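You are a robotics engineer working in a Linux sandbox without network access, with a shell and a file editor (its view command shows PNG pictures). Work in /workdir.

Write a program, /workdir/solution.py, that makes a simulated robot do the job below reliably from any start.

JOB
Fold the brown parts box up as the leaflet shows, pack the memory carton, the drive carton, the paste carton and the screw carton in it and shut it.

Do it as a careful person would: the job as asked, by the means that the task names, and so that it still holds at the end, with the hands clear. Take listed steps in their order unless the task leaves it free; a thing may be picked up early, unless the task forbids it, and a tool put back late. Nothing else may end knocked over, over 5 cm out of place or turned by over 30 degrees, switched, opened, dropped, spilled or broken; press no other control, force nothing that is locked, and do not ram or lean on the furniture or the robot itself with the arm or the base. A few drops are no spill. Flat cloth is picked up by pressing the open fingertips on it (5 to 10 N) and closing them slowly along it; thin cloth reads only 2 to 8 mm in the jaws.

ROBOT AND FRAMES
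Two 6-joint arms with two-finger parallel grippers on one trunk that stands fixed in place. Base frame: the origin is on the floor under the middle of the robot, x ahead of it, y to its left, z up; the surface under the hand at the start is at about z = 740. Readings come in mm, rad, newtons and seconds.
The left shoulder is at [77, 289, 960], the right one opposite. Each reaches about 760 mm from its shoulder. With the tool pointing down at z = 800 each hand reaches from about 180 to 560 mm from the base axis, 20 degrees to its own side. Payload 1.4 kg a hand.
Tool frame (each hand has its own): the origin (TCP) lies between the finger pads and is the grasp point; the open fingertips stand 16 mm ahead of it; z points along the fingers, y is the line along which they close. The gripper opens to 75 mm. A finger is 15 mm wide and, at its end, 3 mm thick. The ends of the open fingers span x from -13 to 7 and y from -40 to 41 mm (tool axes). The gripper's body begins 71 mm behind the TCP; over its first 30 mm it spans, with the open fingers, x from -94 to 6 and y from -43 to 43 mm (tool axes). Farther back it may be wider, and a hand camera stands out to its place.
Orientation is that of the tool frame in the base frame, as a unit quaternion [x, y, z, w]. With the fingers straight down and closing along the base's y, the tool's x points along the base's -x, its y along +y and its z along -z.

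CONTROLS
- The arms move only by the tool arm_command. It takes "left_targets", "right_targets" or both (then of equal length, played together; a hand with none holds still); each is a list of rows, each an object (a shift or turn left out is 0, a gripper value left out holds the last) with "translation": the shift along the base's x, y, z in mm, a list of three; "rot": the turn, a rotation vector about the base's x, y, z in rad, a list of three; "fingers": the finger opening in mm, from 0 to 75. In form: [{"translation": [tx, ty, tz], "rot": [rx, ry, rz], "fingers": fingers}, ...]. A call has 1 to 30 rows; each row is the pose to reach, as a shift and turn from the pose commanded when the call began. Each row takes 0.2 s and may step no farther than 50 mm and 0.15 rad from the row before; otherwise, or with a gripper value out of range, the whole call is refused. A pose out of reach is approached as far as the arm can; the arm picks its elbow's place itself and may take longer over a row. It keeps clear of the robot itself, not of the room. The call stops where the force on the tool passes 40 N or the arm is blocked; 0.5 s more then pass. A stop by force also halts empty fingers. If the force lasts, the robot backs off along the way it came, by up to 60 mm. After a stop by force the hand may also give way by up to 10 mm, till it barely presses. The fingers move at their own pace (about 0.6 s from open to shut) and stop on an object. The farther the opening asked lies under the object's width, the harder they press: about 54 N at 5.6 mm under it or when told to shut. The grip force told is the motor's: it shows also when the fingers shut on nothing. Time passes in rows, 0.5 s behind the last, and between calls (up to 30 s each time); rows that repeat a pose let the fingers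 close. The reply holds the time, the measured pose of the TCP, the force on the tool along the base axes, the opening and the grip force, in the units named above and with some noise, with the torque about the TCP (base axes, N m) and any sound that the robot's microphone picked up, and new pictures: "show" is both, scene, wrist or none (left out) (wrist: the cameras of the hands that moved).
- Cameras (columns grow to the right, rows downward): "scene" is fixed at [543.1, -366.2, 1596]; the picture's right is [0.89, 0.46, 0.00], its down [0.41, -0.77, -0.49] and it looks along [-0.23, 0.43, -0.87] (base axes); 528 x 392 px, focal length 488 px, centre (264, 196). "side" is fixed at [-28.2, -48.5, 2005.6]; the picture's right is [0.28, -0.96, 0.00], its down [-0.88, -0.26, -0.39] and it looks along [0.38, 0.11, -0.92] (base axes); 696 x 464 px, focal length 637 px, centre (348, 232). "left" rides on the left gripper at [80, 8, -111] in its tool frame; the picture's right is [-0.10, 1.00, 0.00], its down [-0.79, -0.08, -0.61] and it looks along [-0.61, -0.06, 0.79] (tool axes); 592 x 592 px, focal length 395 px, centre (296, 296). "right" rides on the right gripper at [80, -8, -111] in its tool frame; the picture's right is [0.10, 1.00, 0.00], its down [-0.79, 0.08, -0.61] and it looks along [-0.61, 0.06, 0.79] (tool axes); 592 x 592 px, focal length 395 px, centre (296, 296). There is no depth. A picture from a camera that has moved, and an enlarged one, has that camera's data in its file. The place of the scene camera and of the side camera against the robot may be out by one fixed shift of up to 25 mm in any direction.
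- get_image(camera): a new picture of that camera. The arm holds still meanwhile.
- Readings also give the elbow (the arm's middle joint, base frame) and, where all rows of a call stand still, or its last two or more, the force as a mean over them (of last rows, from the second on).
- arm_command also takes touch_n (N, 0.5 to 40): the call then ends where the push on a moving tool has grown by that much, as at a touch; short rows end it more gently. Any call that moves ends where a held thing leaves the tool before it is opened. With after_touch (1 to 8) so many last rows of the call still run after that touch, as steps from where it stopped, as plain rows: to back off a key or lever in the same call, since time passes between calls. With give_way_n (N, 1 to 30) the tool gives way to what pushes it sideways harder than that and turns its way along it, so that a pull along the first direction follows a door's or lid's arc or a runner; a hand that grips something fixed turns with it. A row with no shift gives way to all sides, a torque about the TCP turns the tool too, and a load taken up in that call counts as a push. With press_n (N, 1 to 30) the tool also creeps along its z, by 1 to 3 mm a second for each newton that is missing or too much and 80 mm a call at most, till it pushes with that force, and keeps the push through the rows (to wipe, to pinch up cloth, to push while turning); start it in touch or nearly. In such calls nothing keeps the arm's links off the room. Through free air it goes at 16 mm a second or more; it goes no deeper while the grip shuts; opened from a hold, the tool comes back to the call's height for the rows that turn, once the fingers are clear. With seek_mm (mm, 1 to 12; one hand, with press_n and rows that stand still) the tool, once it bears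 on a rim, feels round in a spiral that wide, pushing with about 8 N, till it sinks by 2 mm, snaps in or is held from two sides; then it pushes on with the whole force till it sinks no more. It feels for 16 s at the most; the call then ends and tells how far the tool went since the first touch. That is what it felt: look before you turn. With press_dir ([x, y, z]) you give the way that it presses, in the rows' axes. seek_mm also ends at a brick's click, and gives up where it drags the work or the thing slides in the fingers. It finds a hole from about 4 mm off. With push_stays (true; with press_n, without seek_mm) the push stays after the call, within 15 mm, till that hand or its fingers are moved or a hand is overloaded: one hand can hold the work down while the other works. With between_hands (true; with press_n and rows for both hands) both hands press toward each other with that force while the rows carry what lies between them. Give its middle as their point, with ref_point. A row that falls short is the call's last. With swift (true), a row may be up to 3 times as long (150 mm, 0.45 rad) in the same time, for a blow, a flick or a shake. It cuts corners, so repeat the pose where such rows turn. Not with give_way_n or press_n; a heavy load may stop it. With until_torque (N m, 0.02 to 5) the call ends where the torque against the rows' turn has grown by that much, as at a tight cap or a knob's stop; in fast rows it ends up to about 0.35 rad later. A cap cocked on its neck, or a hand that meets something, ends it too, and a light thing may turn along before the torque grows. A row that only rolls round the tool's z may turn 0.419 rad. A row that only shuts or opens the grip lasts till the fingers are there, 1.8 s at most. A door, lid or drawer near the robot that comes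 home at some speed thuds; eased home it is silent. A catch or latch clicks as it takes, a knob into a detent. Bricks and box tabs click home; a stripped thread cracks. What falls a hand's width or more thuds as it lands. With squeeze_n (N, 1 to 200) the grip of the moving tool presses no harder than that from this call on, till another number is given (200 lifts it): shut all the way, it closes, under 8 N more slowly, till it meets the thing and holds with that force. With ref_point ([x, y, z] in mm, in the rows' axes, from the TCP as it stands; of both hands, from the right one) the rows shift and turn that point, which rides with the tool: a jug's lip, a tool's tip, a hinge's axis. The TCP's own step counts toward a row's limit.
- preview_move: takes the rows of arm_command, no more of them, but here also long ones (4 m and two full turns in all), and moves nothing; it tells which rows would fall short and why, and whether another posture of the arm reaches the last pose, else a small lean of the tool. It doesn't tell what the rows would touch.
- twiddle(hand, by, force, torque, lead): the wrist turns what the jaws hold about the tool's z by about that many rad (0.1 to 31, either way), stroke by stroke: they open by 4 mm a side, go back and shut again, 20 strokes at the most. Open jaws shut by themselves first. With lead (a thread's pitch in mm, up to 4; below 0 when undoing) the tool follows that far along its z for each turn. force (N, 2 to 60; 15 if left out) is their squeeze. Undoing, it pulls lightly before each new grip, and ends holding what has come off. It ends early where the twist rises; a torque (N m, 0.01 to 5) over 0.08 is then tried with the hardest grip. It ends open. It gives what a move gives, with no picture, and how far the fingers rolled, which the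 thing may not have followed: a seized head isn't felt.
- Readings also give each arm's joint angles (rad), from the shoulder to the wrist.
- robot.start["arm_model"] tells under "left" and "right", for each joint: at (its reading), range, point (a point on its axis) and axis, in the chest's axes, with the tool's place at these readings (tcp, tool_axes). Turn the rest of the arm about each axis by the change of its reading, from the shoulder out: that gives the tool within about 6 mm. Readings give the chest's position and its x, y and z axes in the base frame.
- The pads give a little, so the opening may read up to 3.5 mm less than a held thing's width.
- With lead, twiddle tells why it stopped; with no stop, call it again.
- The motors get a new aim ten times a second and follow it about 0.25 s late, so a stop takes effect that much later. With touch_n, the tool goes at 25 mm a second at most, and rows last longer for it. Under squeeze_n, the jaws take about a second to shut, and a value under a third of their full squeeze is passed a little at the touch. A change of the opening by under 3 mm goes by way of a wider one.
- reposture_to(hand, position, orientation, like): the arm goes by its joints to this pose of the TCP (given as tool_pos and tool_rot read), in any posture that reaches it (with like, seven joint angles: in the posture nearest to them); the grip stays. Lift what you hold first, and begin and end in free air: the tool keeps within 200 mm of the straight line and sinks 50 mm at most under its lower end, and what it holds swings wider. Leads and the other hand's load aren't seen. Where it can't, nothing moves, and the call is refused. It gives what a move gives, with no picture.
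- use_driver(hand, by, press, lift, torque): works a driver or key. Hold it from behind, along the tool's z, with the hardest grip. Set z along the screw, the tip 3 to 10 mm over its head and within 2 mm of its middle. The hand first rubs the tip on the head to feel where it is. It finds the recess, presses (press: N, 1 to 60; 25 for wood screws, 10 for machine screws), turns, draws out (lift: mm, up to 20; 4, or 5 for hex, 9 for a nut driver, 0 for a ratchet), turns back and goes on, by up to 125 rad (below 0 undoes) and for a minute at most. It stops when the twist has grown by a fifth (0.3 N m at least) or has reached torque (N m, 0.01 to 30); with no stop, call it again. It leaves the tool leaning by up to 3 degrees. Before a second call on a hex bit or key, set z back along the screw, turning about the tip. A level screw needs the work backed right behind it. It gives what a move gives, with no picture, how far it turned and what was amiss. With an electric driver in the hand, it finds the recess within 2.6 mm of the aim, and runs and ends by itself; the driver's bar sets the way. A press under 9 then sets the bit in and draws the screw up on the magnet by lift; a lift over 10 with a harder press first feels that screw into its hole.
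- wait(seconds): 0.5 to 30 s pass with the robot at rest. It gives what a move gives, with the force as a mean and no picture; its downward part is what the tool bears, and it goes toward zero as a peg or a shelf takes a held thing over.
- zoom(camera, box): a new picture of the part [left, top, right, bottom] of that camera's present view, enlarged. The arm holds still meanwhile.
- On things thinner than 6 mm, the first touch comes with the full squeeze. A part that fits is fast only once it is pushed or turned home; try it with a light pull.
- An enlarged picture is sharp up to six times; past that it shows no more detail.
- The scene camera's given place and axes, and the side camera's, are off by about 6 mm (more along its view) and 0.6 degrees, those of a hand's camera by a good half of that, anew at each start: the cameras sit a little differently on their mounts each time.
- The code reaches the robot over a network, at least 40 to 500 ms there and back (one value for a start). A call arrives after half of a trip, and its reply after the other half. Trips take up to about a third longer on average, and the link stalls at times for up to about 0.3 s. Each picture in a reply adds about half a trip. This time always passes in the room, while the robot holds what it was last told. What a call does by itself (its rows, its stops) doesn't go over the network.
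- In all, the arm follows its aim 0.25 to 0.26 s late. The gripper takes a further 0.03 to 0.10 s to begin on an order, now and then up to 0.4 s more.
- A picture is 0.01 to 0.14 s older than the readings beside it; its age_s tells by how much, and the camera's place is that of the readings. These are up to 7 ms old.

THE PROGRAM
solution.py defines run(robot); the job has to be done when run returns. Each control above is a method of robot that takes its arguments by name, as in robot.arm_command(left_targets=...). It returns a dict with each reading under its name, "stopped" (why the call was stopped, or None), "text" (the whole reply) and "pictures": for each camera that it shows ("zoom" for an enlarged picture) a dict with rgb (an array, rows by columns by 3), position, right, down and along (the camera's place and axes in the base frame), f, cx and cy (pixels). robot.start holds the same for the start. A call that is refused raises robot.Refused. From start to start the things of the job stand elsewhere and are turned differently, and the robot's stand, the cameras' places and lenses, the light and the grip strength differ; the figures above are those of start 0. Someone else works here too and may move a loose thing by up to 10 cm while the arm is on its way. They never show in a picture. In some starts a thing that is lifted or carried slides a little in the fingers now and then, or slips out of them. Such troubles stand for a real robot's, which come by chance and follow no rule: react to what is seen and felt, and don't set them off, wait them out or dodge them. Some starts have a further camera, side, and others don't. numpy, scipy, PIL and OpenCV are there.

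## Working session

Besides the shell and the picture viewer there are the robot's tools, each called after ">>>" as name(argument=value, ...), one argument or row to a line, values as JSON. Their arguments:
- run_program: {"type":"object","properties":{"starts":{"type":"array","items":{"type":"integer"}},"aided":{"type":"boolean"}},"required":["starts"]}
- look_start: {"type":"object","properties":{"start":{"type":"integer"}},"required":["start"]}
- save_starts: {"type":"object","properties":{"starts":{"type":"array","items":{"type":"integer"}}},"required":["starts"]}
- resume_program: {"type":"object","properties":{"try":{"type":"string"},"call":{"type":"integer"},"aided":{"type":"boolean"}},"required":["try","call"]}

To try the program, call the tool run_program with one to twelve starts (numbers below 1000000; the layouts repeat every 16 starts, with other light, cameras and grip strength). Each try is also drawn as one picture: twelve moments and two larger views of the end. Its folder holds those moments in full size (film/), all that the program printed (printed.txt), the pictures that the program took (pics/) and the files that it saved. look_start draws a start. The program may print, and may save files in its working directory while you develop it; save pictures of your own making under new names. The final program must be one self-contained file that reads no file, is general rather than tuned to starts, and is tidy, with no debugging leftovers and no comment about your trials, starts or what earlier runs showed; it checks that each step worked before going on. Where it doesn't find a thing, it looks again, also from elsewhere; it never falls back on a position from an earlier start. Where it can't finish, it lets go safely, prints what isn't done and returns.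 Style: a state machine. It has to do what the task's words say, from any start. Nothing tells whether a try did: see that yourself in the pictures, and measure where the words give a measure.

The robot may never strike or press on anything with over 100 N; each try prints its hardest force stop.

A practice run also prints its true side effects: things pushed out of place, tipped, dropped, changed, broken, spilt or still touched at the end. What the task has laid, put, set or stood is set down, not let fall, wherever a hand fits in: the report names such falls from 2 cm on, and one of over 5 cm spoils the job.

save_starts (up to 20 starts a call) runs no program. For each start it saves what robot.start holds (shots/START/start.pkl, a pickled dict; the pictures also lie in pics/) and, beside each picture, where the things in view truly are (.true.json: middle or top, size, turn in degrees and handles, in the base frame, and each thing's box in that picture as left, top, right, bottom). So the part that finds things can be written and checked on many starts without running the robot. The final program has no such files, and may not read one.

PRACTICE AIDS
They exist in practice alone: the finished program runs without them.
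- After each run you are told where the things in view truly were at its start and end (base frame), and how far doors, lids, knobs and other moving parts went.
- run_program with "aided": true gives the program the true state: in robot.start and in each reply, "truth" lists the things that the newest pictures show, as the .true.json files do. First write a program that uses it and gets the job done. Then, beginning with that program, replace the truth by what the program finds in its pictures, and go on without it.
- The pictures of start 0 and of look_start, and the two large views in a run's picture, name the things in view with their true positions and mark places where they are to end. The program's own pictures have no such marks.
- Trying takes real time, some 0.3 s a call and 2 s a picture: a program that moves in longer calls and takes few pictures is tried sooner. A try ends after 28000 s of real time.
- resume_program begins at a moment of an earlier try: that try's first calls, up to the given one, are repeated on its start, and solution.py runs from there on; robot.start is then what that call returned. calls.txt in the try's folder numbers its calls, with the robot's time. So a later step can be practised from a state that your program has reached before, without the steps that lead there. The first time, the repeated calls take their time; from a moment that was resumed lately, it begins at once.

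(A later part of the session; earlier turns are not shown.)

```bash
cd /workdir && cat src/h_fold.py
```

```text
# ---------------------------------------------------------------- folding

# How a panel is bent on the table: a point on its crease, the crease's length, the heading and distance of its edge,
# the lean of the folding hand, where the other hand holds down, and the angle, force and seconds
# of the last press. Card springs back by about two fifths, so it is bent far past upright.
Crease = namedtuple("Crease", "point length outward width lean hold angle force seconds")
CREASES = {
    "left side": Crease((-86.7, 32), 136, 180, 48.8, 30, (30, -50), 148, 19, 7),
    "right side": Crease((86.7, 42), 136, 0, 48.8, -30, (-30, -50), 146, 17, 7),
    "front wall": Crease((0, -71.5), 172, -90, 101.0, -28, (0, 52), 70, 1, 3),
    "inner wall": Crease((-17, -130.5), 165, -90, 42.2, *[None] * 5),
    "left lid wing": Crease((-81.5, 210), 118, 180, 41.0, 25, (10, 148), 163, 7, 6),
    "right lid wing": Crease((81.5, 212), 118, 0, 41.0, -28, (-40, 150), 163, 7, 6),
    "lid flap": Crease((0, 253), 153, 90, 41.0, 0, (0, 160), 100, 5, 2),
}
FROM_FRONT = attitude(20, 45, 79)
FROM_BACK = attitude(-90, 35, -90)
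OVER_FRONT_WALL = astride(-90, -1, -28)
FLAT_FROM_FRONT = attitude(20, 55, 90)
FULL_GRIP = 200
FOLD_Y, PACK_Y = 150.0, 50.0  # there both hands reach the box's front half, or its lid


@lru_cache(maxsize=None)
def gripper_cloud(width):
    """Points along the edges of a gripper's solids."""
    return np.concatenate([np.linspace(solid[i], solid[k], int(np.linalg.norm(solid[i] - solid[k]) / 3) + 2)
                           for solid in gripper_solids(width)
                           for i in range(8) for k in range(i) if i ^ k in (1, 2, 4)])


class Folder:
    """The hand movements that fold and shut the box. Points and forces are in the box frame."""

    def __init__(self, rig, box, eyes):
        self.rig, self.box, self.eyes = rig, box, eyes
        self.tries = 0  # how often the present step has been tried before

    def at(self, point, rot, spot=FINGERTIPS):
        return self.box.pose @ tip_at(point, rot, spot)

    def push(self, side, point, rot, force, spot=FINGERTIPS):
        return self.rig.arms[side].pushing(self.at(point, rot, spot), self.box.pose[:3, :3] @ force, spot)

    def push_face(self, side, name, angles, point, rot, force, gap=0.0):
        """Shut fingers, their tips near a point, push on the outside of a panel that stands upright."""
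        panel = panel_poses(angles)[name]
        cloud = apply(inverse(panel) @ tip_at(point, rot), gripper_cloud(0))
        inward = panel[:3, 2] * (1, 1, 0)
        depth = cloud[on_panel(name, cloud), 2].max()
        return self.push(side, point - inward * (depth + gap), rot, inward * force)

    def reached(self, side, spot=FINGERTIPS):
        return apply(inverse(self.box.pose) @ self.rig.arms[side].actual, spot)

    def travel(self, side, target, opening):
        self.rig.travel(side, target, opening, self.box.clearance(side))

    def approach(self, side, target, opening):
        """Travel to a pose, but make sure that the box is still there before coming down."""
        rise = TABLE_Z + self.box.clearance(side) - apply(target, FINGERTIPS)[2]
        self.travel(side, self.rig.raised(side, target, max(rise, 0.0)), opening)
        self.eyes.confirm_box(OTHER[side])
        self.rig.move({side: [target]})

    @contextmanager
    def holding(self, side, point, rot, force):
        """One hand holds the card down while the other works."""
        point = vec(*point, CARD)
        self.approach(side, self.at(point + 6 * Z, rot), 0)
        self.rig.move({side: [self.at(point, rot), self.push(side, point, rot, -3 * Z),
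                              self.push(side, point - Z, rot, -force * Z)]}, step=10)
        yield
        self.eyes.retire(OTHER[side])
        self.rig.move({side: [self.at(point - Z, rot), self.at(point + 15 * Z, rot)]}, step=12)

    def touch(self, side, point, rot):
        """Set the shut fingertips on the flat blank. Returns the pose at which they meet it."""
        rot = self.box.pose[:3, :3].T @ rot
        self.approach(side, self.at((*point, 14), rot), 0)
        self.rig.move({side: [self.at((*point, -2), rot)]}, step=5)
        return self.rig.arms[side].actual

    def slide(self, goal, contacts):
        """Slide the blank to a place under the fingertips, set at a point and attitude for each hand."""
        rig, box = self.rig, self.box
        starts = {side: self.touch(side, *contact) for side, contact in contacts.items()}
        ends, forces = {}, {}
        for side, start in starts.items():
            tip = apply(start, FINGERTIPS)
            shift = apply(on_table(*goal) @ inverse(box.pose), tip) - tip
            ends[side], forces[side] = pose(shift + 2 * unit(shift)) @ start, 2.6 * unit(shift) - 7 * Z
        box.place, aims = vec(*goal), dict(ends)
        for _ in range(2):
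            rig.move({side: [rig.arms[side].pushing(aim, forces[side])] for side, aim in aims.items()}, step=10)
            for side, end in ends.items():
                short = apply(end, FINGERTIPS) - apply(rig.arms[side].actual, FINGERTIPS)
                aims[side] = pose(short * (1, 1, 0)) @ aims[side]
        for side in reversed(contacts):
            rig.lift(side, 15)

    def bring_to_bench(self):
        """One hand shifts the blank and two turn it; a locked front wall gives a handle for both."""
        box, left = self.box, attitude(-15, 24, -15)
        if self.rig.clicks >= 2 and box.place[1] < FOLD_Y + 20:
            self.carry(box.bench)
        elif abs(box.place[2]) < 3 or np.linalg.norm((box.place - box.bench)[:2]) > 30:
            self.slide((*box.bench[:2], box.place[2]), {"left": ((0, 30), left)})
        else:
            front = -152 if box.angles["front wall"] + box.curl < 3 else -30
            self.slide(box.bench, {"left": ((0, 175), left), "right": ((0, front), attitude(50, 26, 50))})

    def pry(self, name):
        """Raise a flat panel's edge a little: one finger presses beside its crease while the other
        squeezes its edge, and the hand rolls."""
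        rig, arm, crease = self.rig, self.rig.arms["left"], CREASES[name]
        outward, opening = level(crease.outward), crease.width + 9
        # The arm gives way toward its shoulder, so for a panel on the far side the fingers start farther out and down.
        far = max(outward[0], 0)
        point, drop = vec(*crease.point, 0) - (7 - 2 * far) * outward, (1.85, 1.6, 2.1)[self.tries % 3] + 0.4 * far

        def stance(camera):
            rot = astride(crease.outward, camera, 0, np.degrees(2.2 / opening))
            return rot, -np.sign(rot[:, 1] @ outward)

        rot, inner = max(map(stance, (-1, 1)), key=lambda s: arm.room(self.at(point + outward * opening / 2, s[0])))
        spot = (0, inner * (opening / 2 + 1.5), TIP)
        self.approach("left", self.at(point + 10 * Z, rot, spot), opening)
        rig.move({"left": [self.push("left", point, rot, -force * Z, spot) for force in (0, 0, 10, 23)]}, step=5)
        axis = self.box.pose[:3, :3] @ np.cross(outward, Z)
        for _ in range(3):
            # The outer fingertip has to hang beside the edge without bearing on the table.
            excess = inner * opening * arm.actual[2, 1] - drop
            if abs(excess) > 0.2:
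                rig.move({"left": [about(apply(arm.actual, spot), turn(axis, np.degrees(excess / opening))) @ arm.aim]})
        rig.move({"left": [crease.width - 8]}, squeeze_n=14)
        if arm.width > crease.width - 1:
            spot, gripping = (0, inner * (arm.width / 2 + 3), TIP), arm.actual
            rig.move({"left": [arm.pushing(about(apply(gripping, spot), turn(axis, angle)) @ gripping, -25 * Z, spot)
                               for angle in np.linspace(0, 29, 10)[1:]]})
            rig.wait(3)
        rig.move({"left": [opening + 4]}, squeeze_n=FULL_GRIP)
        rig.lift("left", 15)

    def stroke(self, side, name, rot):
        """Bend a panel over with the pad of the outer finger, hold it there and let it back."""
        rig, crease = self.rig, CREASES[name]
        outward, hinge, opening = level(crease.outward), vec(*crease.point, CARD / 2), 56
        spot = (-5 * np.sign(crease.lean), np.sign(rot[:, 1] @ outward) * opening / 2, TIP)

        begin = self.box.angles[name]

        def arc(angle, force=None, beyond=0.0):
            radial = outward * cosd(angle) + Z * sind(angle)
            onward = Z * cosd(angle) - outward * sind(angle)
            radius = crease.width + beyond - (np.interp(angle, (20, 50, 85), (0, 4, 12)) if begin < 40 else 12)
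            if force is None:
                moment = crease.length * (0.6 + angle / 90) * np.interp(angle, (0.8 * begin, 1.7 * begin + 1), (0.2, 1))
                load = onward * moment / crease.width - radial * np.interp(angle, (20, 45, 80), (4.5, 3, 0))
            else:
                load = force * (onward - 0.05 * radial)
            return self.push(side, hinge + radius * radial - onward * CARD / 2, rot, load, spot)

        if begin < 40:
            edge = hinge * (1, 1, 0) + outward * crease.width * cosd(begin)
            self.travel(side, self.at(edge + 7 * outward + 8 * Z, rot, spot), opening)
            rig.move({side: [self.at(edge + 7 * outward, rot, spot),
                             self.push(side, edge + 7 * outward - 4 * Z, rot, -4 * Z, spot)]}, step=6)
            edge[2] = np.clip(self.reached(side, spot)[2], -6, 4)
            rig.move({side: [self.push(side, edge, rot, -5 * Z - 4.5 * outward, spot)]}, step=8)
            rig.move({side: [self.push(side, edge + 5 * Z, rot, -4.5 * outward, spot)]}, step=2.5)
            begin = 10
        else:
            self.travel(side, arc(begin - 28, 0, 12), opening)
        way = [arc(angle) for angle in np.arange(begin, crease.angle - 8, 10)]
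        rig.move({side: way + [arc(crease.angle, crease.force)]}, step=12)
        rig.wait(crease.seconds)
        free = max(0.55 * crease.angle - 15, 15)
        rig.move({side: [arc(crease.angle - 10, 0.3 * crease.force)]
                  + [arc(angle, 0) for angle in np.linspace(crease.angle - 22, free + 5, 4)] + [arc(free, 0, 14)]},
                 step=16)

    def raise_panel(self, name):
        if self.box.angles[name] < 4:
            self.pry(name)
        else:
            with self.holding("right", CREASES[name].hold, FROM_FRONT, 25):
                self.stroke("left", name, astride(CREASES[name].outward, 1, CREASES[name].lean, 6))

    def fold_ear(self, name):
        """Push an ear round, low down, until it nearly meets its side wall."""
        side, rot, distance = {"left back ear": ("left", attitude(60, 25, -75), 42),
                               "right back ear": ("left", attitude(95, 28, -85), 48),
                               "left front ear": ("right", attitude(-40, 32, 90), 42),
                               "right front ear": ("right", attitude(-60, 25, 60), 48)}[name]
        wall = PANELS[name][0]
        corner = np.sign(PANELS[name][3][0]) * (97.7, 68 + distance)

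        def pushing(angle, force=0.0, gap=0.0):
            angles = {wall: 86, name: angle}
            point = apply(panel_poses(angles)[name], (*corner, 0))
            point[2] = np.interp(angle, (40, 90), (11, 21))
            return self.push_face(side, name, angles, point, rot, force, gap)

        hold = ("right", (-30, -50), FROM_FRONT, 22) if side == "left" else ("left", (0, 52), FROM_BACK, 22)
        begin = self.box.angles[name]
        with self.holding(*hold):
            self.travel(side, pushing(max(begin, -20) - 5, 0, 10), 0)
            if begin < 20:
                self.rig.move({side: [pushing(angle, 1) for angle in (0, 15, 35)]}, step=8, rest=8)
                begin = 20
            self.rig.move({side: [pushing(begin)] + [pushing(angle, 0.8) for angle in np.linspace(begin + 15, 160, 9)]},
                          step=14)
            self.rig.wait(4)
            self.rig.move({side: [pushing(angle) for angle in (135, 110, 85, 60)]}, step=20)

    def raise_front_wall(self):
        """Crease the front wall, and set the side walls upright so that it can pass over their ears."""
        with self.holding("left", CREASES["front wall"].hold, FROM_BACK, 22):
            if self.box.angles["front wall"] < 18:
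                self.stroke("right", "front wall", astride(-90, -1, CREASES["front wall"].lean, 6))
            for name, spot, rot in (("right side", (124.7, -58, 0), attitude(-70, 32, 68)),
                                    ("left side", (-124.7, -50, 0), attitude(105, 20, 20))):
                if self.box.angles[name] < 86:
                    clear, upright = (
                        self.push_face("right", name, {name: angle}, apply(panel_poses({name: angle})[name], spot),
                                       rot, force, gap) for angle, force, gap in ((76, 0, 8), (93, 1.5 + self.tries / 2, 0)))
                    self.travel("right", clear, 0)
                    self.rig.move({"right": [upright, upright, upright, clear]}, step=5)

    def roll_front_wall(self):
        """Roll the front wall over the ears and pinch it flat, then drive its tabs into the slots."""
        rig, rot, opening = self.rig, OVER_FRONT_WALL, 50
        spot = (3, np.sign(rot[1, 1]) * (opening / 2 + 1.5), TIP)
        push = partial(self.push, "right")

        def rolling(wall, curl, gap=0.0):
            panel = panel_poses({"front wall": wall, "wall top": curl / 2, "inner wall": curl / 2})["inner wall"]
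            edge, face, top = apply(panel, ((0, -172.7, 0), (0, -161.5, -gap), (0, -124, CARD / 2)))
            share = np.interp(wall + curl, (70, 110), (0, 1))
            point = (1 - share) * (edge - (0, 4 + gap, 12)) + share * face
            ahead = 0 if gap else np.interp(curl, (0, 50, 90, 140), (1.5, 2, 1, -1))
            moment = np.interp(curl, (0, 48, 180), (24, 155, 303))
            lever = point - top
            down = 0 if curl < 45 else np.clip((moment - ahead * lever[2]) / max(lever[1], 20), 0, 14)
            return push(point, rot, vec(0, ahead, -down), spot)

        stages = ((30, 8), (45, 15), (60, 22), (75, 32), (84, 45), (86, 55), (87, 70), (87, 85), (88, 100),
                  (88, 115), (89, 135))
        wall, curl = self.box.angles["front wall"], self.box.curl
        with self.holding("left", CREASES["front wall"].hold, FROM_BACK, 22):
            self.travel("right", rolling(wall - 6, curl - 10, 8), opening)
            rig.move({"right": [rolling(max(wall, a), max(curl, b)) for a, b in stages if a > wall or b > curl]
                      + [rolling(*stages[-1])]}, step=11)
            rig.move({"right": [(push((0, -57, 22), rot, vec(0, 1, -5)), 36),
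                                (push((0, -62, 12), rot, vec(0, 1, -2)), 24)]}, step=4)
            for width in (19, 16, 13, 10, 7, 0):
                rig.move({"right": [(push((0, max(width, 10) / 2 - 73, 12), rot, Y), width)]}, step=4, rest=2)
            rig.move({"right": [26, 26, self.at((0, -68, 24), rot)]}, step=10)
            self.drive_tabs(0)

    def drive_tabs(self, u):
        """Pinch the front wall lightly and wipe its inner side down, so that the tabs click in."""
        self.rig.move({"right": [0]}, squeeze_n=12)
        self.rig.move({"right": [self.push("right", (u, -68, 14), OVER_FRONT_WALL, -22 * Z)]}, step=3, rest=2)
        self.rig.move({"right": [self.at((u, -68, 16), OVER_FRONT_WALL), 26, 26]}, squeeze_n=FULL_GRIP)

    def lock_tabs(self):
        u = (-35, 20, 0)[self.tries % 3]
        self.approach("right", self.at((u, -66, 24), OVER_FRONT_WALL), 34)
        self.rig.move({"right": [self.at((u, -68, 12), OVER_FRONT_WALL), 0, 0, 26, 26,
                                 self.at((u, -68, 24), OVER_FRONT_WALL)]}, step=6)
        self.drive_tabs(u)

    def carry(self, goal):
        """Slide the box to a place by its locked front wall."""
        grip = tip_at((0, -68, 24), astride(-90, -1, -22))
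        self.approach("right", self.box.pose @ grip, 30)
        self.rig.move({"right": [0]}, squeeze_n=30)
        places = np.linspace(self.box.place, goal, 8)[1:]
        self.box.place = vec(*goal)
        self.rig.move({"right": [on_table(*place) @ grip for place in places]}, step=15, swing=5)
        self.rig.move({"right": [30, 30]}, squeeze_n=FULL_GRIP)
        self.rig.lift("right", 45)

    def lift_by_wing(self):
        """Pinch the lid's left wing and pull lid and back wall up by it."""
        rig = self.rig

        def pulling(angle, lean, force, tension):
            wing = panel_poses({"back wall": angle, "left lid wing": 97})["left lid wing"]
            point = apply(wing, (-101.5, 208, CARD / 2))
            radial = unit((point - (0, 71.5, 0)) * (0, 1, 1))
            return self.push("left", point, turn(wing[:3, 1], 7) @ attitude(-90, lean, 90),
                             force * np.cross(X, radial) + tension * radial, (0, 0, 10))

        self.travel("left", pulling(self.box.angles["back wall"], -15, 0, 0), 28)
        rig.move({"left": [0]}, squeeze_n=12)
        rig.move({"left": [pulling(12 + 14 * k, 4 * k - 12, 1 + k / 4, 2) for k in range(5)]}, step=14)
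        rig.wait(3)
        rig.move({"left": [pulling(52, 0, 1, 0), pulling(35, -5, 0, 0)]}, step=14)
        rig.move({"left": [28, 28, rig.arms["left"].aim @ pose(-45 * Z)]}, squeeze_n=FULL_GRIP)

    def raise_back_wall(self):
        """Bring the back wall upright and hold it there, pushing on the lid from behind."""
        def pushing(wall, lid, distance, lean, force):
            panel = panel_poses({"back wall": wall, "lid": lid})["lid"]
            return self.push("left", apply(panel, (0, 121 + distance, -2)), attitude(-10, lean, -85),
                             panel[:3, 2] * force)

        with self.holding("right", (-22, -12), attitude(0, 29, 100), 20):
            if self.box.angles["back wall"] < 18:
                self.lift_by_wing()
                return
            self.travel("left", self.at((0, 256, 62), attitude(-10, 22, -85)), 0)
            self.rig.move({"left": [pushing(*stage) for stage in (
                (19, 0, 112, 33, 0), (30, 3, 113, 40, 0.5), (42, 14, 114, 45, 1), (56, 25, 116, 45, 1.5),
                (70, 31, 118, 45, 1.5), (82, 36, 119, 45, 1.8), (92, 40, 120, 45, 2))]}, step=15)
            self.rig.wait(5)
            self.box.angles.update({"back wall": 48, "lid": 20})
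            self.rig.move({"left": [pushing(75, 32, 118, 45, 0), pushing(55, 22, 116, 45, 0), pushing(40, 14, 116, 40, 0),
                                    self.at((0, 225, 120), attitude(-10, 20, -85))]}, step=15)

    def straddling(self, wall, lid, lean, force, backing=0.0, distance=68):
        """The open left hand: one fingertip presses on the lid, the other backs the back wall."""
        panel = panel_poses({"back wall": wall, "lid": lid})["lid"]
        target = self.push("left", apply(panel, (0, 121 + distance, 0)), attitude(0, lean, -90),
                           panel[:3, 2] * force, (0, -38.5, TIP))
        return self.rig.arms["left"].pushing(target, -backing * self.box.pose[:3, 1], (0, 37.5, 8))

    def lower_lid(self):
        """Swing the lid over till its wings are in, with the right hand as a stop for the box."""
        def stop(force, gap=0.0):
            return self.push("right", (0, -75 - gap, 42), FLAT_FROM_FRONT, force * Y)

        self.approach("right", stop(0, 8), 0)
        self.travel("left", self.at((0, 225, 120), attitude(0, 20, -90)), 0)
        stages = ((30, 14, 50, 0, 0, 62), (48, 20, 52, 0.5, 0, 63), (66, 30, 52, 1.3, 0, 66), (80, 38, 50, 2),
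                  (90, 44, 48, 2.5), (90, 54, 43, 2.7), (90, 65, 31, 3))
        self.rig.move({"left": [(self.straddling(*stage), 75) for stage in stages],
                       "right": [stop(force) for force in (0, 0.8, 1.3, 1.7, 1.8, 1.2, 0.3)] + [stop(0, 30)]}, step=12)

    def tuck_flap(self):
        """Bend the flap in with the right hand while both hands bring the lid down."""
        def bending(lid, flap, force, gap=0.0):
            panel = panel_poses({"back wall": 90, "lid": lid, "lid flap": flap})["lid flap"]
            load = panel[:3, 2] * force
            return (self.straddling(90, lid, 96 - lid, 2, load[1] - 0.7),
                    self.push("right", apply(panel, (0, 280, -2 - gap)), FLAT_FROM_FRONT, load))

        self.rig.move({"right": [self.at((0, -105, 100), FLAT_FROM_FRONT), bending(65, 55, 0, 6)[1]]})
        for stages in (((65, 60, 1), (66, 80, 4), (67, 106, 7)), ((72, 105, 6.5), (77, 103, 5.5), (80, 98, 3), (81, 95, 0))):
            self.rig.move(dict(zip(HANDS, zip(*(bending(*stage) for stage in stages)))), step=8)
        self.rig.move({"right": [self.at((0, -85, 80), FLAT_FROM_FRONT)]})

    def press_lid(self):
        rot = attitude(20, 35, 90)
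        self.rig.move({"right": [self.at((0, -85, 100), rot), self.at((0, -45, 95), rot)]})
        self.rig.move({"right": [self.push("right", (0, -45, 53), rot, -4 * Z)]}, step=6)
        self.rig.lift("left", 40)
        self.rig.wait(10)
        self.rig.lift("right", 40)

    def shut(self):
        self.lower_lid()
        self.tuck_flap()
        self.press_lid()
```

```bash
cd /workdir && cat src/i_pack.py dryp.py ed.py sum.sh seg.sh
```

```text
# ---------------------------------------------------------------- moving the cartons

# A way to take hold of a carton: the tool's pose in the carton's frame, the carton's width between
# the fingers, and how good the hold is.
Grip = namedtuple("Grip", "pose across merit")


class Packer:
    """Moves the cartons with the right hand: out of the folding's way, into reach, and into the box."""

    LEEWAY = 2.5  # the least gap between the gripper and anything else

    def __init__(self, rig, box, table, cartons, eyes):
        self.rig, self.box, self.table, self.cartons, self.eyes = rig, box, table, cartons, eyes
        self.arm = rig.arms["right"]

    def resting(self, place):
        """The pose of a carton at a place, which may be on the box's floor."""
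        lying = on_table(*place)
        return lying @ pose(CARD * Z * on_panel("floor", apply(inverse(self.box.pose), lying[:3, 3])))

    def obstacles(self, carton):
        """A function that tells how far points are from all that stands on the table but this carton."""
        card = self.box.cloud()
        card = cKDTree(apply(self.box.pose, card[card[:, 2] > 5]))
        things = [self.table] + [other for other in self.cartons if other is not carton and other.place is not None]
        return lambda points: np.min([card.query(points, distance_upper_bound=30)[0] - CARD / 2]
                                     + [thing.gaps(points) for thing in things], axis=0)

    def in_the_way(self, points, margin=0.0):
        """Which points lie where the blank will pass on its way to the bench, or where the hands fold it."""
        box = self.box
        there = vec(*box.bench[:2], box.place[2])
        places = np.r_[np.linspace(box.place, there, 12), np.linspace(there, box.bench, 6)]
        swept = cKDTree(np.concatenate([apply(on_table(*place), EDGE_POINTS)[:, :2] for place in places]))
        aside, ahead = np.abs(points[..., 0] - box.bench[0]) - margin, box.bench[1] - points[..., 1] - margin
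        return ((swept.query(points[..., :2], distance_upper_bound=30)[0] < 8 + margin)
                | (aside < 100) & (ahead < 195) | (aside < 165) & (ahead < 135))

    def blocking(self):
        return [carton for carton in self.cartons
                if carton.place is None or self.in_the_way(carton.footprints([carton.place])).any()]

    def leeway(self, tool, opening, gaps):
        """How near the gripper comes to anything at a pose and over it; 0 if it can't get there."""
        if min(self.arm.room(tool), self.arm.room(pose(20 * Z) @ tool)) < 0.1:
            return 0.0
        cloud = apply(tool, gripper_cloud(opening))
        camera = apply(tool, gripper_solids(opening)[-1])
        return min(gaps(np.r_[cloud, cloud[::4] + 65 * Z]).min(), camera[:, 2].min() - TABLE_Z - 12)

    @staticmethod
    def holds(carton):
        """All the ways to take a carton between the fingers."""
        length, width, height = carton.size
        return [Grip(tip_at((0, 0, max(11.5, height - 10)), attitude(yaw, lean, yaw), (0, 0, TIP - 5)), across,
                     -abs(lean - 8) / 8 - across / 10)
                for yaw, across in ((0, width), (180, width), (90, length), (-90, length)) if across < 50
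                for lean in (-12, 0, 10, 20, 28, 35)]

    def plan_transfer(self, carton, goals, gaps):
        """The first of the goals to which the carton can be lifted, with the best grip; or None."""
        start = self.resting(carton.place)
        grips = [(self.leeway(start @ grip.pose, grip.across + 18, gaps), grip) for grip in self.holds(carton)]
        grips = [(leeway, grip) for leeway, grip in grips if leeway > self.LEEWAY]
        for goal in goals if grips else ():
            plans = []
            for place in (goal, goal + 180 * Z):
                for taking, grip in grips:
                    tool = self.resting(place) @ grip.pose
                    setting = self.leeway(tool, grip.across + 7, gaps)
                    if setting > self.LEEWAY:
                        plans.append((grip.merit + min(taking, 8) + min(setting, 8) - tool[:3, 0] @ level(40), grip, place))
            if plans:
                return max(plans, key=lambda plan: plan[0])[1:]
        return None

    def plan_drag(self, carton, goals, gaps):
        """The first of the goals to which the shut fingertips can draw the carton, with their pose; or None."""
        length, _, height = carton.size
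        touches = [tip_at(apply(carton.pose, (along, 0, height)), attitude(yaw, lean, yaw), (6, 0, TIP))
                   for lean in (12, 25, 35, 41, 47) for along in (0, length / 2 - 13, 13 - length / 2)
                   for yaw in (25, 45, 5, 70, -15)]
        touches = [touch for touch in touches if self.leeway(touch, 0, gaps) > self.LEEWAY][:6]
        for goal in goals if touches else ():
            places = np.linspace(carton.place, goal, 12)
            passing = gaps(carton.footprints(places)).min(1)
            for touch in touches if passing[1:].min() >= min(6, passing[0] + 0.1) else ():
                grip = Grip(inverse(carton.pose) @ touch, 0, 0)
                if all(self.leeway(on_table(*place) @ grip.pose, 0, gaps) > self.LEEWAY for place in places[2::3]):
                    return grip, goal
        return None

    def is_handy(self, place):
        """Whether a carton at this place could be gripped without much lean."""
        return any(self.arm.room(tip_at((*place[:2], TABLE_Z + 30), attitude(yaw, 18, yaw))) > 0.2
                   for yaw in (place[2], place[2] + 180))

    def free_places(self, carton, yaws, gaps, least):
        """Places for a carton at least that far from where it is, the best first."""
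        places = block(np.arange(self.table.edge + 35, 680, 12), np.arange(-290, 0, 10), yaws)
        ways, prints = np.linalg.norm((places - carton.place)[:, :2], axis=1), carton.footprints(places)
        room = gaps(prints).min(1)
        free = (ways > least) & (room > 8) & ~self.in_the_way(prints, 10).any(1)
        handy = vec(*map(self.is_handy, places[free])) * (10 if carton in self.blocking() else 40)
        return places[free][np.argsort(0.05 * ways[free] - np.minimum(room[free], 20) - handy)]

    def shift(self, carton, least):
        """Move a carton at least that far to a free place, if there is a way to."""
        gaps = self.obstacles(carton)
        for plan, act, yaws in ((self.plan_transfer, self.transfer, (0, 30, 60, 90)),
                                (self.plan_drag, self.drag, carton.place[2:])):
            found = plan(carton, self.free_places(carton, yaws, gaps, least), gaps)
            if found:
                act(carton, *found)
                return True
        return False

    def make_room(self, carton):
        """Move a carton, or else the nearest one that hems it in."""
        others = sorted((other for other in self.cartons if other is not carton and not other.packed),
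                        key=lambda other: np.linalg.norm(other.place[:2] - carton.place[:2]))
        if not (self.shift(carton, 20) or any(self.shift(other, 70) for other in others)):
            raise Trouble(f"there is no way to get at the {carton.name}")

    def clear(self):
        self.eyes.find_lost_cartons()
        for carton in sorted(self.blocking(), key=lambda carton: carton.place[1])[:1]:
            self.make_room(carton)

    def pack(self, carton):
        self.eyes.find_lost_cartons()
        u, v, yaw = carton.slot
        slot = vec(*apply(self.box.pose, (u, v, 0))[:2], self.box.place[2] + yaw)
        plan = self.plan_transfer(carton, [slot], self.obstacles(carton))
        if plan is None:
            self.make_room(carton)
            return
        self.transfer(carton, *plan)
        u, v, _ = apply(inverse(self.box.pose), carton.footprints([carton.place])[0]).T
        # The lid's wings and flap come down inside the walls.
        carton.packed = np.abs(u).max() < 73 and -56 < v.min() < v.max() < 70 and np.linalg.norm((carton.place - slot)[:2]) < 9

    def close_in(self, carton, grip, opening):
        """Look at a carton from near by and go over it. Returns the pose at which the hand meets it."""
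        rig, expected = self.rig, carton.place
        hover = rig.raised("right", self.resting(expected) @ grip.pose @ pose(-65 * Z), 40)
        rig.travel("right", hover, opening, self.box.clearance("right"))
        view = rig.hand_view("right")
        if not carton.find([view], expected, 90) and carton.shows_at(view, expected):
            carton.place = expected
        if carton.place is None or np.linalg.norm(wrap(carton.place - expected, 180)) > 15:
            raise Trouble(f"the {carton.name} isn't where it was")
        carton.place = expected + wrap(carton.place - expected, 180)
        meeting = self.resting(carton.place) @ grip.pose
        rig.move({"right": [rig.raised("right", meeting, 60)]})
        return meeting

    def check_arrival(self, carton, goal):
        self.rig.lift("right", 55)
        if not carton.find([self.eyes.view_of(goal)], goal, 130):
            raise Trouble(f"the {carton.name} isn't where it was put")

    def transfer(self, carton, grip, goal):
        """Lift a carton, carry it as low as may be and set it down."""
        rig, setting = self.rig, self.resting(goal) @ grip.pose
        taking = self.close_in(carton, grip, grip.across + 18)
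        carton.place = None
        rig.move({"right": [pose(20 * Z) @ taking, taking]}, step=10)
        rig.move({"right": [0]}, squeeze_n=25)
        if abs(self.arm.width + 1 - grip.across) > 4:
            raise Trouble(f"the fingers missed the {carton.name}")

        def safely(low):
            tips = apply(low, [FINGERTIPS])
            to_box = np.linalg.norm((np.abs(apply(inverse(self.box.pose), tips)[0, :2]) - (87, 72)).clip(0))
            nearest = min(self.table.distances_at(tips)[1][0], to_box if self.box.angles["front wall"] > 45 else np.inf)
            return rig.raised("right", low, np.interp(nearest, (65, 110), (34, 0)))

        begin, end = (rig.raised("right", low, 32) for low in (taking, setting))
        way = [safely(low) for low in [begin] + rig.swing_way("right", begin, end)]
        rig.move({"right": [pose(10 * Z) @ taking] + way + [pose(20 * Z) @ setting]}, step=20, laden=True)
        rig.move({"right": [pose(-Z) @ setting]}, step=5, laden=True)
        rig.move({"right": [grip.across + 7]}, squeeze_n=FULL_GRIP)
        self.check_arrival(carton, goal)

    def drag(self, carton, grip, goal):
        """Draw a carton over the table under the shut fingertips."""
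        rig, end = self.rig, on_table(*goal) @ grip.pose
        begin = self.close_in(carton, grip, 0)
        carton.place = None
        rig.move({"right": [pose(15 * Z) @ begin]}, step=15)
        rig.move({"right": [pose(-3 * Z) @ begin]}, step=5)
        sunk = pose((apply(self.arm.actual, FINGERTIPS) - apply(begin, FINGERTIPS)) * Z)
        force = 1.5 * unit(end[:3, 3] - begin[:3, 3]) - 5 * Z
        rig.move({"right": [self.arm.pushing(sunk @ tool, force) for tool in (begin, end)]}, step=8)
        self.check_arrival(carton, goal)


"""dry run of clearing and packing on all layouts with a synthetic table"""
from dry import *
from lib import _i,_f
L=pickle.load(open('layouts.pkl','rb')); EDGE={5:300,7:300,15:300,3:350,6:350,11:350}
TRAY={5:-230,7:-180,8:-230,9:-180,10:-180,11:-280}
def one(i,seed=0):
    rng=np.random.default_rng(seed*100+i)
    m=Mock(); m.worst={}; m.start=start(4); j=Job(m); m.rig=j.rig; T=L[i]; b=T['brown parts box']; j.box.place=vec(*b['centre'][:2],b['yaw']); tb=j.table; tb.edge=e=EDGE.get(i,250)
    for h,a in j.rig.arms.items(): a.errors=ERR[i][h] if i in ERR else list(ERR.values())[(i+seed)%len(ERR)][h]
    x,y=np.meshgrid(tb.XS,tb.YS); ty=T['yellow tray']['centre'][1] if 'yellow tray' in T else TRAY[i]
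    tb.bare[:]=(x<e+500)&~((abs(x-e-110)<58)&(y<ty+58))&~((abs(x-e-217)<32)&(abs(y-ty+3)<32))&~((x>max(e+305,j.box.place[0]+150))&(y>j.box.place[1]-175))&~((x>e+345)&(y<ty+20))&(y>-340); tb.chart([],[])
    for c in j.cartons: c.place=vec(*T[c.name]['centre'][:2],T[c.name]['yaw'])+(rng.normal(size=3)*(4,4,60 if seed>1 else 1) if seed else 0)
    j.eyes.find_blank=lambda:0; j.eyes.calibrate=lambda n:0; j.rig.hand_view=lambda s:None; j.survey(); o=[]; t0=time.time()
    def find(c,v,centre,r): c.place=np.array(centre); return True
    Carton.find=find; P=j.packer
    for k in ('transfer','drag'):
        def f(c,g,goal,k=k):
            t=P.resting(goal)@g.pose; gp=P.obstacles(c)
            o.append(f"{k[0]}.{c.name[:3]}{_i(goal) if goal[1]<0 else ''}y{heading(-t[:3,0]):.0f}l{np.degrees(np.arccos(-t[2,2])):.0f}"+(f"[{P.leeway(c.pose@g.pose,g.across+18,gp):.0f},{P.leeway(t,g.across+9,gp):.0f}]" if k[0]=='t' else '')); m.held=g.across; getattr(Packer,k)(P,c,g,goal)
        setattr(P,k,f)
    try:
        j.eyes.retire('right'); j.eyes.retire('left')
        for n in range(9):
            if P.blocking(): P.clear(); j.eyes.retire('right')
        o.append('|'); j.box.bench[1]=50; j.box.place=j.box.bench+(0,-3,0); j.box.angles.update({k:90 for k in j.box.angles}|{'wall top':80,'inner wall':99,'back wall':46,'lid':17,'lid flap':58})
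        for c in j.cartons:
            for n in range(6):
                if not c.packed: P.pack(c); j.eyes.retire('right')
            assert c.packed,'stuck'
    except Exception as x: o.append(f'!!! {x} {[q.lineno for q in traceback.extract_tb(x.__traceback__) if "src" in q.filename]}')
    return i,int(j.box.bench[0]),f'{time.time()-t0:.0f}s',*o
if __name__=='__main__':
    for s in eval(sys.argv[1]):
        for i in range(16):
            r=one(i,s)
            if s==0 or '!!!' in r[-1] or len(r)>13: print(s,*r,flush=True)
def sub(f,a,b,n=1):
    p='/workdir/'+(f if '/' in f else 'src/'+[x for x in __import__('os').listdir('/workdir/src') if x.startswith(f)][0]); s=open(p).read()
    assert s.count(a)>=1,('missing',f,a[:60]); assert n==0 or s.count(a)==n,('count',s.count(a),a[:60])
    open(p,'w').write(s.replace(a,b))
def cut(f,a,z,b):
    """replace from a up to (not including) z"""
    p='/workdir/'+(f if '/' in f else 'src/'+[x for x in __import__('os').listdir('/workdir/src') if x.startswith(f)][0]); s=open(p).read()
    assert s.count(a)==1,('count',s.count(a),a[:60]); i=s.index(a); k=s.index(z,i+len(a)) if z else len(s)
    open(p,'w').write(s[:i]+b+s[k:])
#!/bin/bash
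# compact summary of a batch: sum.sh 069
cd /workdir; python3 - $@ <<'P'
import sys,glob,re
for r in sorted(glob.glob(f'runs/{sys.argv[1]}*/log.txt')):
    print('==',r.split('/')[1],end=' '); old={}; 
    for l in open(r):
        m=re.match(r'#(\d+) (\d+)s (.*) -> \[(.*?)\] (.*)',l)
        if m:
            a=dict(x.split('=') for x in m[5].split() if '=' in x); p=[float(x) for x in m[4].split()]
            ch=[f'{k}{v}' for k,v in a.items() if abs(int(v)-int(old.get(k,0)))>2]+[f'{k}0' for k in old if k not in a and k!='p']
            if max(abs(x-y)*w for x,y,w in zip(p,old.get('p',(0,0,0)),(1,1,2)))>4: ch.append('@%.0f,%.0f,%.0f'%tuple(p))
            old=dict(a,p=p); print(f"{m[1]}{m[3][:2]}:{','.join(ch)}",end=' '); t=m[2]
        elif l.startswith(('While','Not done','Trace','The box','   !')) or 'Error' in l: print('\n  ['+l.strip()[:130]+']',end=' ')
    print(t,'s')
P
#!/bin/bash
awk -v a=$2 -v b=$3 '{n=$1; gsub(/[#!]/,"",n); if(n+0>=a&&n+0<=b) print}' /workdir/runs/$1/log.txt | cut -c1-150
```

```bash
cd /workdir && cat dry.py lib.py ds.py tfit.py ttab.py; free -m; nproc; du -sh runs; df -h . | tail -1
```

```text
"""dry run of the folding moves on a kinematic mock: reach errors and small arm gaps"""
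from lib import *
import sys,traceback,os
GAPS=int(os.environ.get('GAPS',0)); ERR=pickle.load(open('errors.pkl','rb'))
class Mock:
    Refused=Exception; rig=None; n=0; tag=''; worst={}
    def reply(s,**kw):
        r={'clock':0,'stopped':None,'text':'clock'}; s.n+=1
        P={h:[(pose(a.commanded[:3,3]+t['translation'],from_rotvec(t['rot'])@a.commanded[:3,:3]),t['fingers']) for t in kw.get(h+'_targets',[])] or [(a.commanded,a.opening)] for h,a in s.rig.arms.items()}
        n=max(map(len,P.values())); W=s.worst.setdefault(s.tag,[(999,),9,999,0])
        for k in (list(range(0,n,2))+[n-1])*GAPS:
            S=[]
            for h,a in s.rig.arms.items():
                p,w=P[h][min(k,len(P[h])-1)]; S.append(_solids(a,a.joints(p),w)); W[1]=min(W[1],round(a.room(a.true_pose(a.joints(p))),3)); W[2]=min(W[2],round(min(v[:,2].min() for q,v in S[-1].items() if q[0]!='f')-740))
            W[0]=min(W[0],_gap(*S))
        W[3]+=n
        for h in HANDS:
            c,w=P[h][-1]; r.update({h+'_tool_pos':c[:3,3],h+'_tool_rot':Rotation.from_matrix(c[:3,:3]).as_quat(),h+'_force':[0,0,0],h+'_grip_width':w+(10 if kw.get('squeeze_n')==14 else s.held if kw.get('squeeze_n')==25 else 0),h+'_grip_force':0,h+'_joint angles':[0]*7})
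        return r
    arm_command=zoom=wait=get_image=reply
def go(place,seed):
    m=Mock(); m.worst={}; m.start=start(4); rig=m.rig=Rig(m); box=Box(); eyes=Eyes(rig,box,None,[]); eyes.confirm_box=lambda s:0; f=Folder(rig,box,eyes); box.place=vec(*place)
    if seed is not None:
        for h,a in rig.arms.items(): a.errors=ERR[seed][h]
    def do(tag,act,**ang):
        m.tag=tag
        try: act(); eyes.retire('right'); eyes.retire('left')
        except Trouble as e: print(place,seed,tag,str(e)[-16:],[x.lineno for x in traceback.extract_tb(e.__traceback__) if 'fold' in x.filename]); eyes.retire('right'); eyes.retire('left')
        box.angles.update({k.replace('_',' '):v for k,v in ang.items()})
    do('start',lambda:0); box.place=vec(504,292,-20); box.bench=vec(*place); do('slide',f.bring_to_bench); do('turn',f.bring_to_bench); box.place=vec(*place[:2],20); do('turn2',f.bring_to_bench); box.place=vec(*place)
    for n in ('inner wall','left side','right side'): do('pry '+n,lambda:f.pry(n),**{n:10})
    for n in ('left side','right side'): do(n,lambda:f.raise_panel(n),**{n:80})
    for n in ('left back ear','right back ear','left front ear','right front ear'): do(n,lambda:f.fold_ear(n),**{n:90})
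    do('FW',f.raise_front_wall,front_wall=27); do('roll',f.roll_front_wall,front_wall=90,wall_top=81,inner_wall=98)
    do('carry',lambda:f.carry((place[0],50,0)))
    for n in ('left lid wing','right lid wing','lid flap'): do('pry '+n,lambda:f.pry(n),**{n:10})
    for n in ('left lid wing','right lid wing','lid flap'): do(n,lambda:f.raise_panel(n),**{n:58 if 'flap' in n else 96})
    do('lift',f.raise_back_wall,back_wall=28); do('BW',f.raise_back_wall); do('shut',f.shut)
    if GAPS: print(place,seed,'calls',m.n,'rows',sum(w[3] for w in m.worst.values()))
    for t,w in m.worst.items():
        if w[0][0]<42 or w[1]<0.03: print('   ',t,w[0],'room',w[1],'low',w[2])
if __name__=='__main__':
    for p,s in eval(sys.argv[1]) if len(sys.argv)>1 else (((395,160,0),0),((435,160,0),0)): go(p,s)
import glob,pickle
for _f_ in sorted(glob.glob('/workdir/src/[a-z]_*.py'))+['/workdir/src/dev.py']: exec(compile(open(_f_).read().replace("open('log.txt','w')","__import__('sys').stdout"),_f_,'exec'))
def start(i): return pickle.load(open(f'/workdir/shots/{i}/start.pkl','rb'))
__all__=[k for k in globals() if not k.startswith('__')]
from lib import *
__all__=None
def load(f):
    d=pickle.load(open(f,'rb')); V=[]
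    for v in d['views']:
        w=View(dict(rgb=cv2.imdecode(v['jpg'],1),f=v['f'],cx=v['centre'][0]+.5,cy=v['centre'][1]+.5),v['pose'],v['side']); w.clear=cv2.imdecode(v['clear'],0); V.append(w)
    d['views']=V; return d
def draw(v,place,ang,scale=1):
    im=cv2.resize(v.rgb[...,::-1],None,fx=scale,fy=scale,interpolation=cv2.INTER_CUBIC).copy(); b=Box(); b.place=place; b.angles.update(ang)
    for c in b.corners().values(): cv2.polylines(im,[np.round(((v.project(apply(b.pose,c))[0]+.5)*scale-.5)*16).astype(np.int32)],True,(0,255,0),1,cv2.LINE_AA,4)
    return im
def grid(ims,cols,h=None):
    h=h or max(i.shape[0] for i in ims); ims=[cv2.resize(i,(i.shape[1]*h//i.shape[0],h),interpolation=cv2.INTER_AREA) for i in ims]
    R=[np.hstack(ims[k:k+cols]) for k in range(0,len(ims),cols)]; W=max(r.shape[1] for r in R)
    cv2.imwrite('/workdir/pics/m.png',np.vstack([np.pad(r,((0,0),(0,W-r.shape[1]),(0,0))) for r in R]))
__all__=[k for k in globals() if not k.startswith('__')]
from ds import *
import sys
def _f(v): return '('+','.join(f'{x:.1f}' for x in v)+')'
def worked(goal):
    n=[k for k in SHORT if goal.endswith('the '+k)]
    if 'roll' in goal or 'lock' in goal: return ['front wall']
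    if not n: return []
    n=n[0]
    if n in('lid','back wall'): return ['back wall','left lid wing','right lid wing','lid flap']
    return [n]+[k for k in PANELS if PANELS[k][0]==n and 'ear' in k]
def go(r):
    out=[]; prev=None; fix=None; n=0
    for f in sorted(glob.glob(r+'/d_*_box.pkl')):
        d=load(f)
        if 'measure' in d['goal']:
            B=on_table(*d['before'][0]); fix=[]
            for v in d['views']:
                g=match_blank(v,d['before'][0],50,d['before'][0][2]+np.arange(-4,5,2))[1:] if v.side is None else d['before'][0]
                seen,w,k=sight_blank(v,on_table(*g)); fix.append(inverse(v.pose)@B@inverse(seen))
            box=Box(); box.place=d['before'][0].copy()
        if fix is None: continue
        for v,x in zip(d['views'],fix): v.pose=v.pose@x
        if 'bring' in d['goal']: box.place=d['before'][0].copy()
        t=time.time(); F=BoxFit(box,[d['views'][i] for i in USE]).run(worked(d['goal'])); t=time.time()-t
        box.place=F.place; box.angles=F.angles; e=F.place-d['place']; n+=1
        bad=[f"{SHORT[k]}{F.angles[k]:.0f}/{v:.0f}" for k,v in d['angles'].items() if k in d['fresh'] and abs(F.angles[k]-v)>3.5]
        if bad or abs(e).max()>1.6 or F.quality<.4: out.append(f"{f[-12:-8]} q{F.quality:.2f} {_f(e) if abs(e).max()>1.6 else ''} "+','.join(bad))
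    return r[5:]+f' n={n} t={t:.1f} '+' | '.join(out) if n else ''
USE=eval(sys.argv[2]) if len(sys.argv)>2 else (0,1,2)
if __name__=='__main__':
    import multiprocessing as M; cv2.setNumThreads(1)
    for s in M.Pool(2).imap(go,sorted(glob.glob('runs/'+sys.argv[1]))): print(s)
from ds import *
import sys
def cartons(): return [Carton("memory carton","green",(76,38,18),0),Carton("drive carton","blue",(60,36,18),0),Carton("paste carton","orange",(72,26,20),0),Carton("screw carton","white",(46,34,20),0)]
L=pickle.load(open('layouts.pkl','rb')); ims=[]
for f in sorted(glob.glob(f'runs/{sys.argv[1]}*/d_00[23]*_table.pkl')):
    d=load(f); V=[v for v in d['views'] if v.side]; T=L[int(f.split('start')[1].split('/')[0])%16]; C=cartons(); o=[]; t0=time.time()
    for c in C:
        t=T[c.name]; s=c.name[:3]
        for v in V+[None]:
            if c.find([v] if v else V,vec(510,-110),290):
                if v: s+=f" {c.misfit:.1f}{'!'*int(c.size[2]>21)}"+_i([*(c.place[:2]-t['centre'][:2]),wrap(c.place[2]-t['yaw'],180)])
            else: s+=' -'
        o.append(s)
    b=Box(); b.place=d['place']; tb=Table()
    tb.chart(V,[apply(c.pose,block((-.5,.5),(-.5,.5),(0,1))*c.size) for c in C if c.place is not None]+[apply(b.pose,c) for c in b.corners().values()])
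    print(f[5:17],tb.edge,f'{time.time()-t0:.1f}s',*o)
    im=np.clip(tb.distances[...,[0,0,1]]*8,0,255).astype(np.uint8); ims.append(np.ascontiguousarray(im.transpose(1,0,2)[::-1,::-1]))
grid(ims,6)
               total        used        free      shared  buff/cache   available
Mem:            3984         354        3513          13         351        3630
Swap:              0           0           0
2
2.2G	runs
/dev/vda        252G  3.9G   78G   5% /
```

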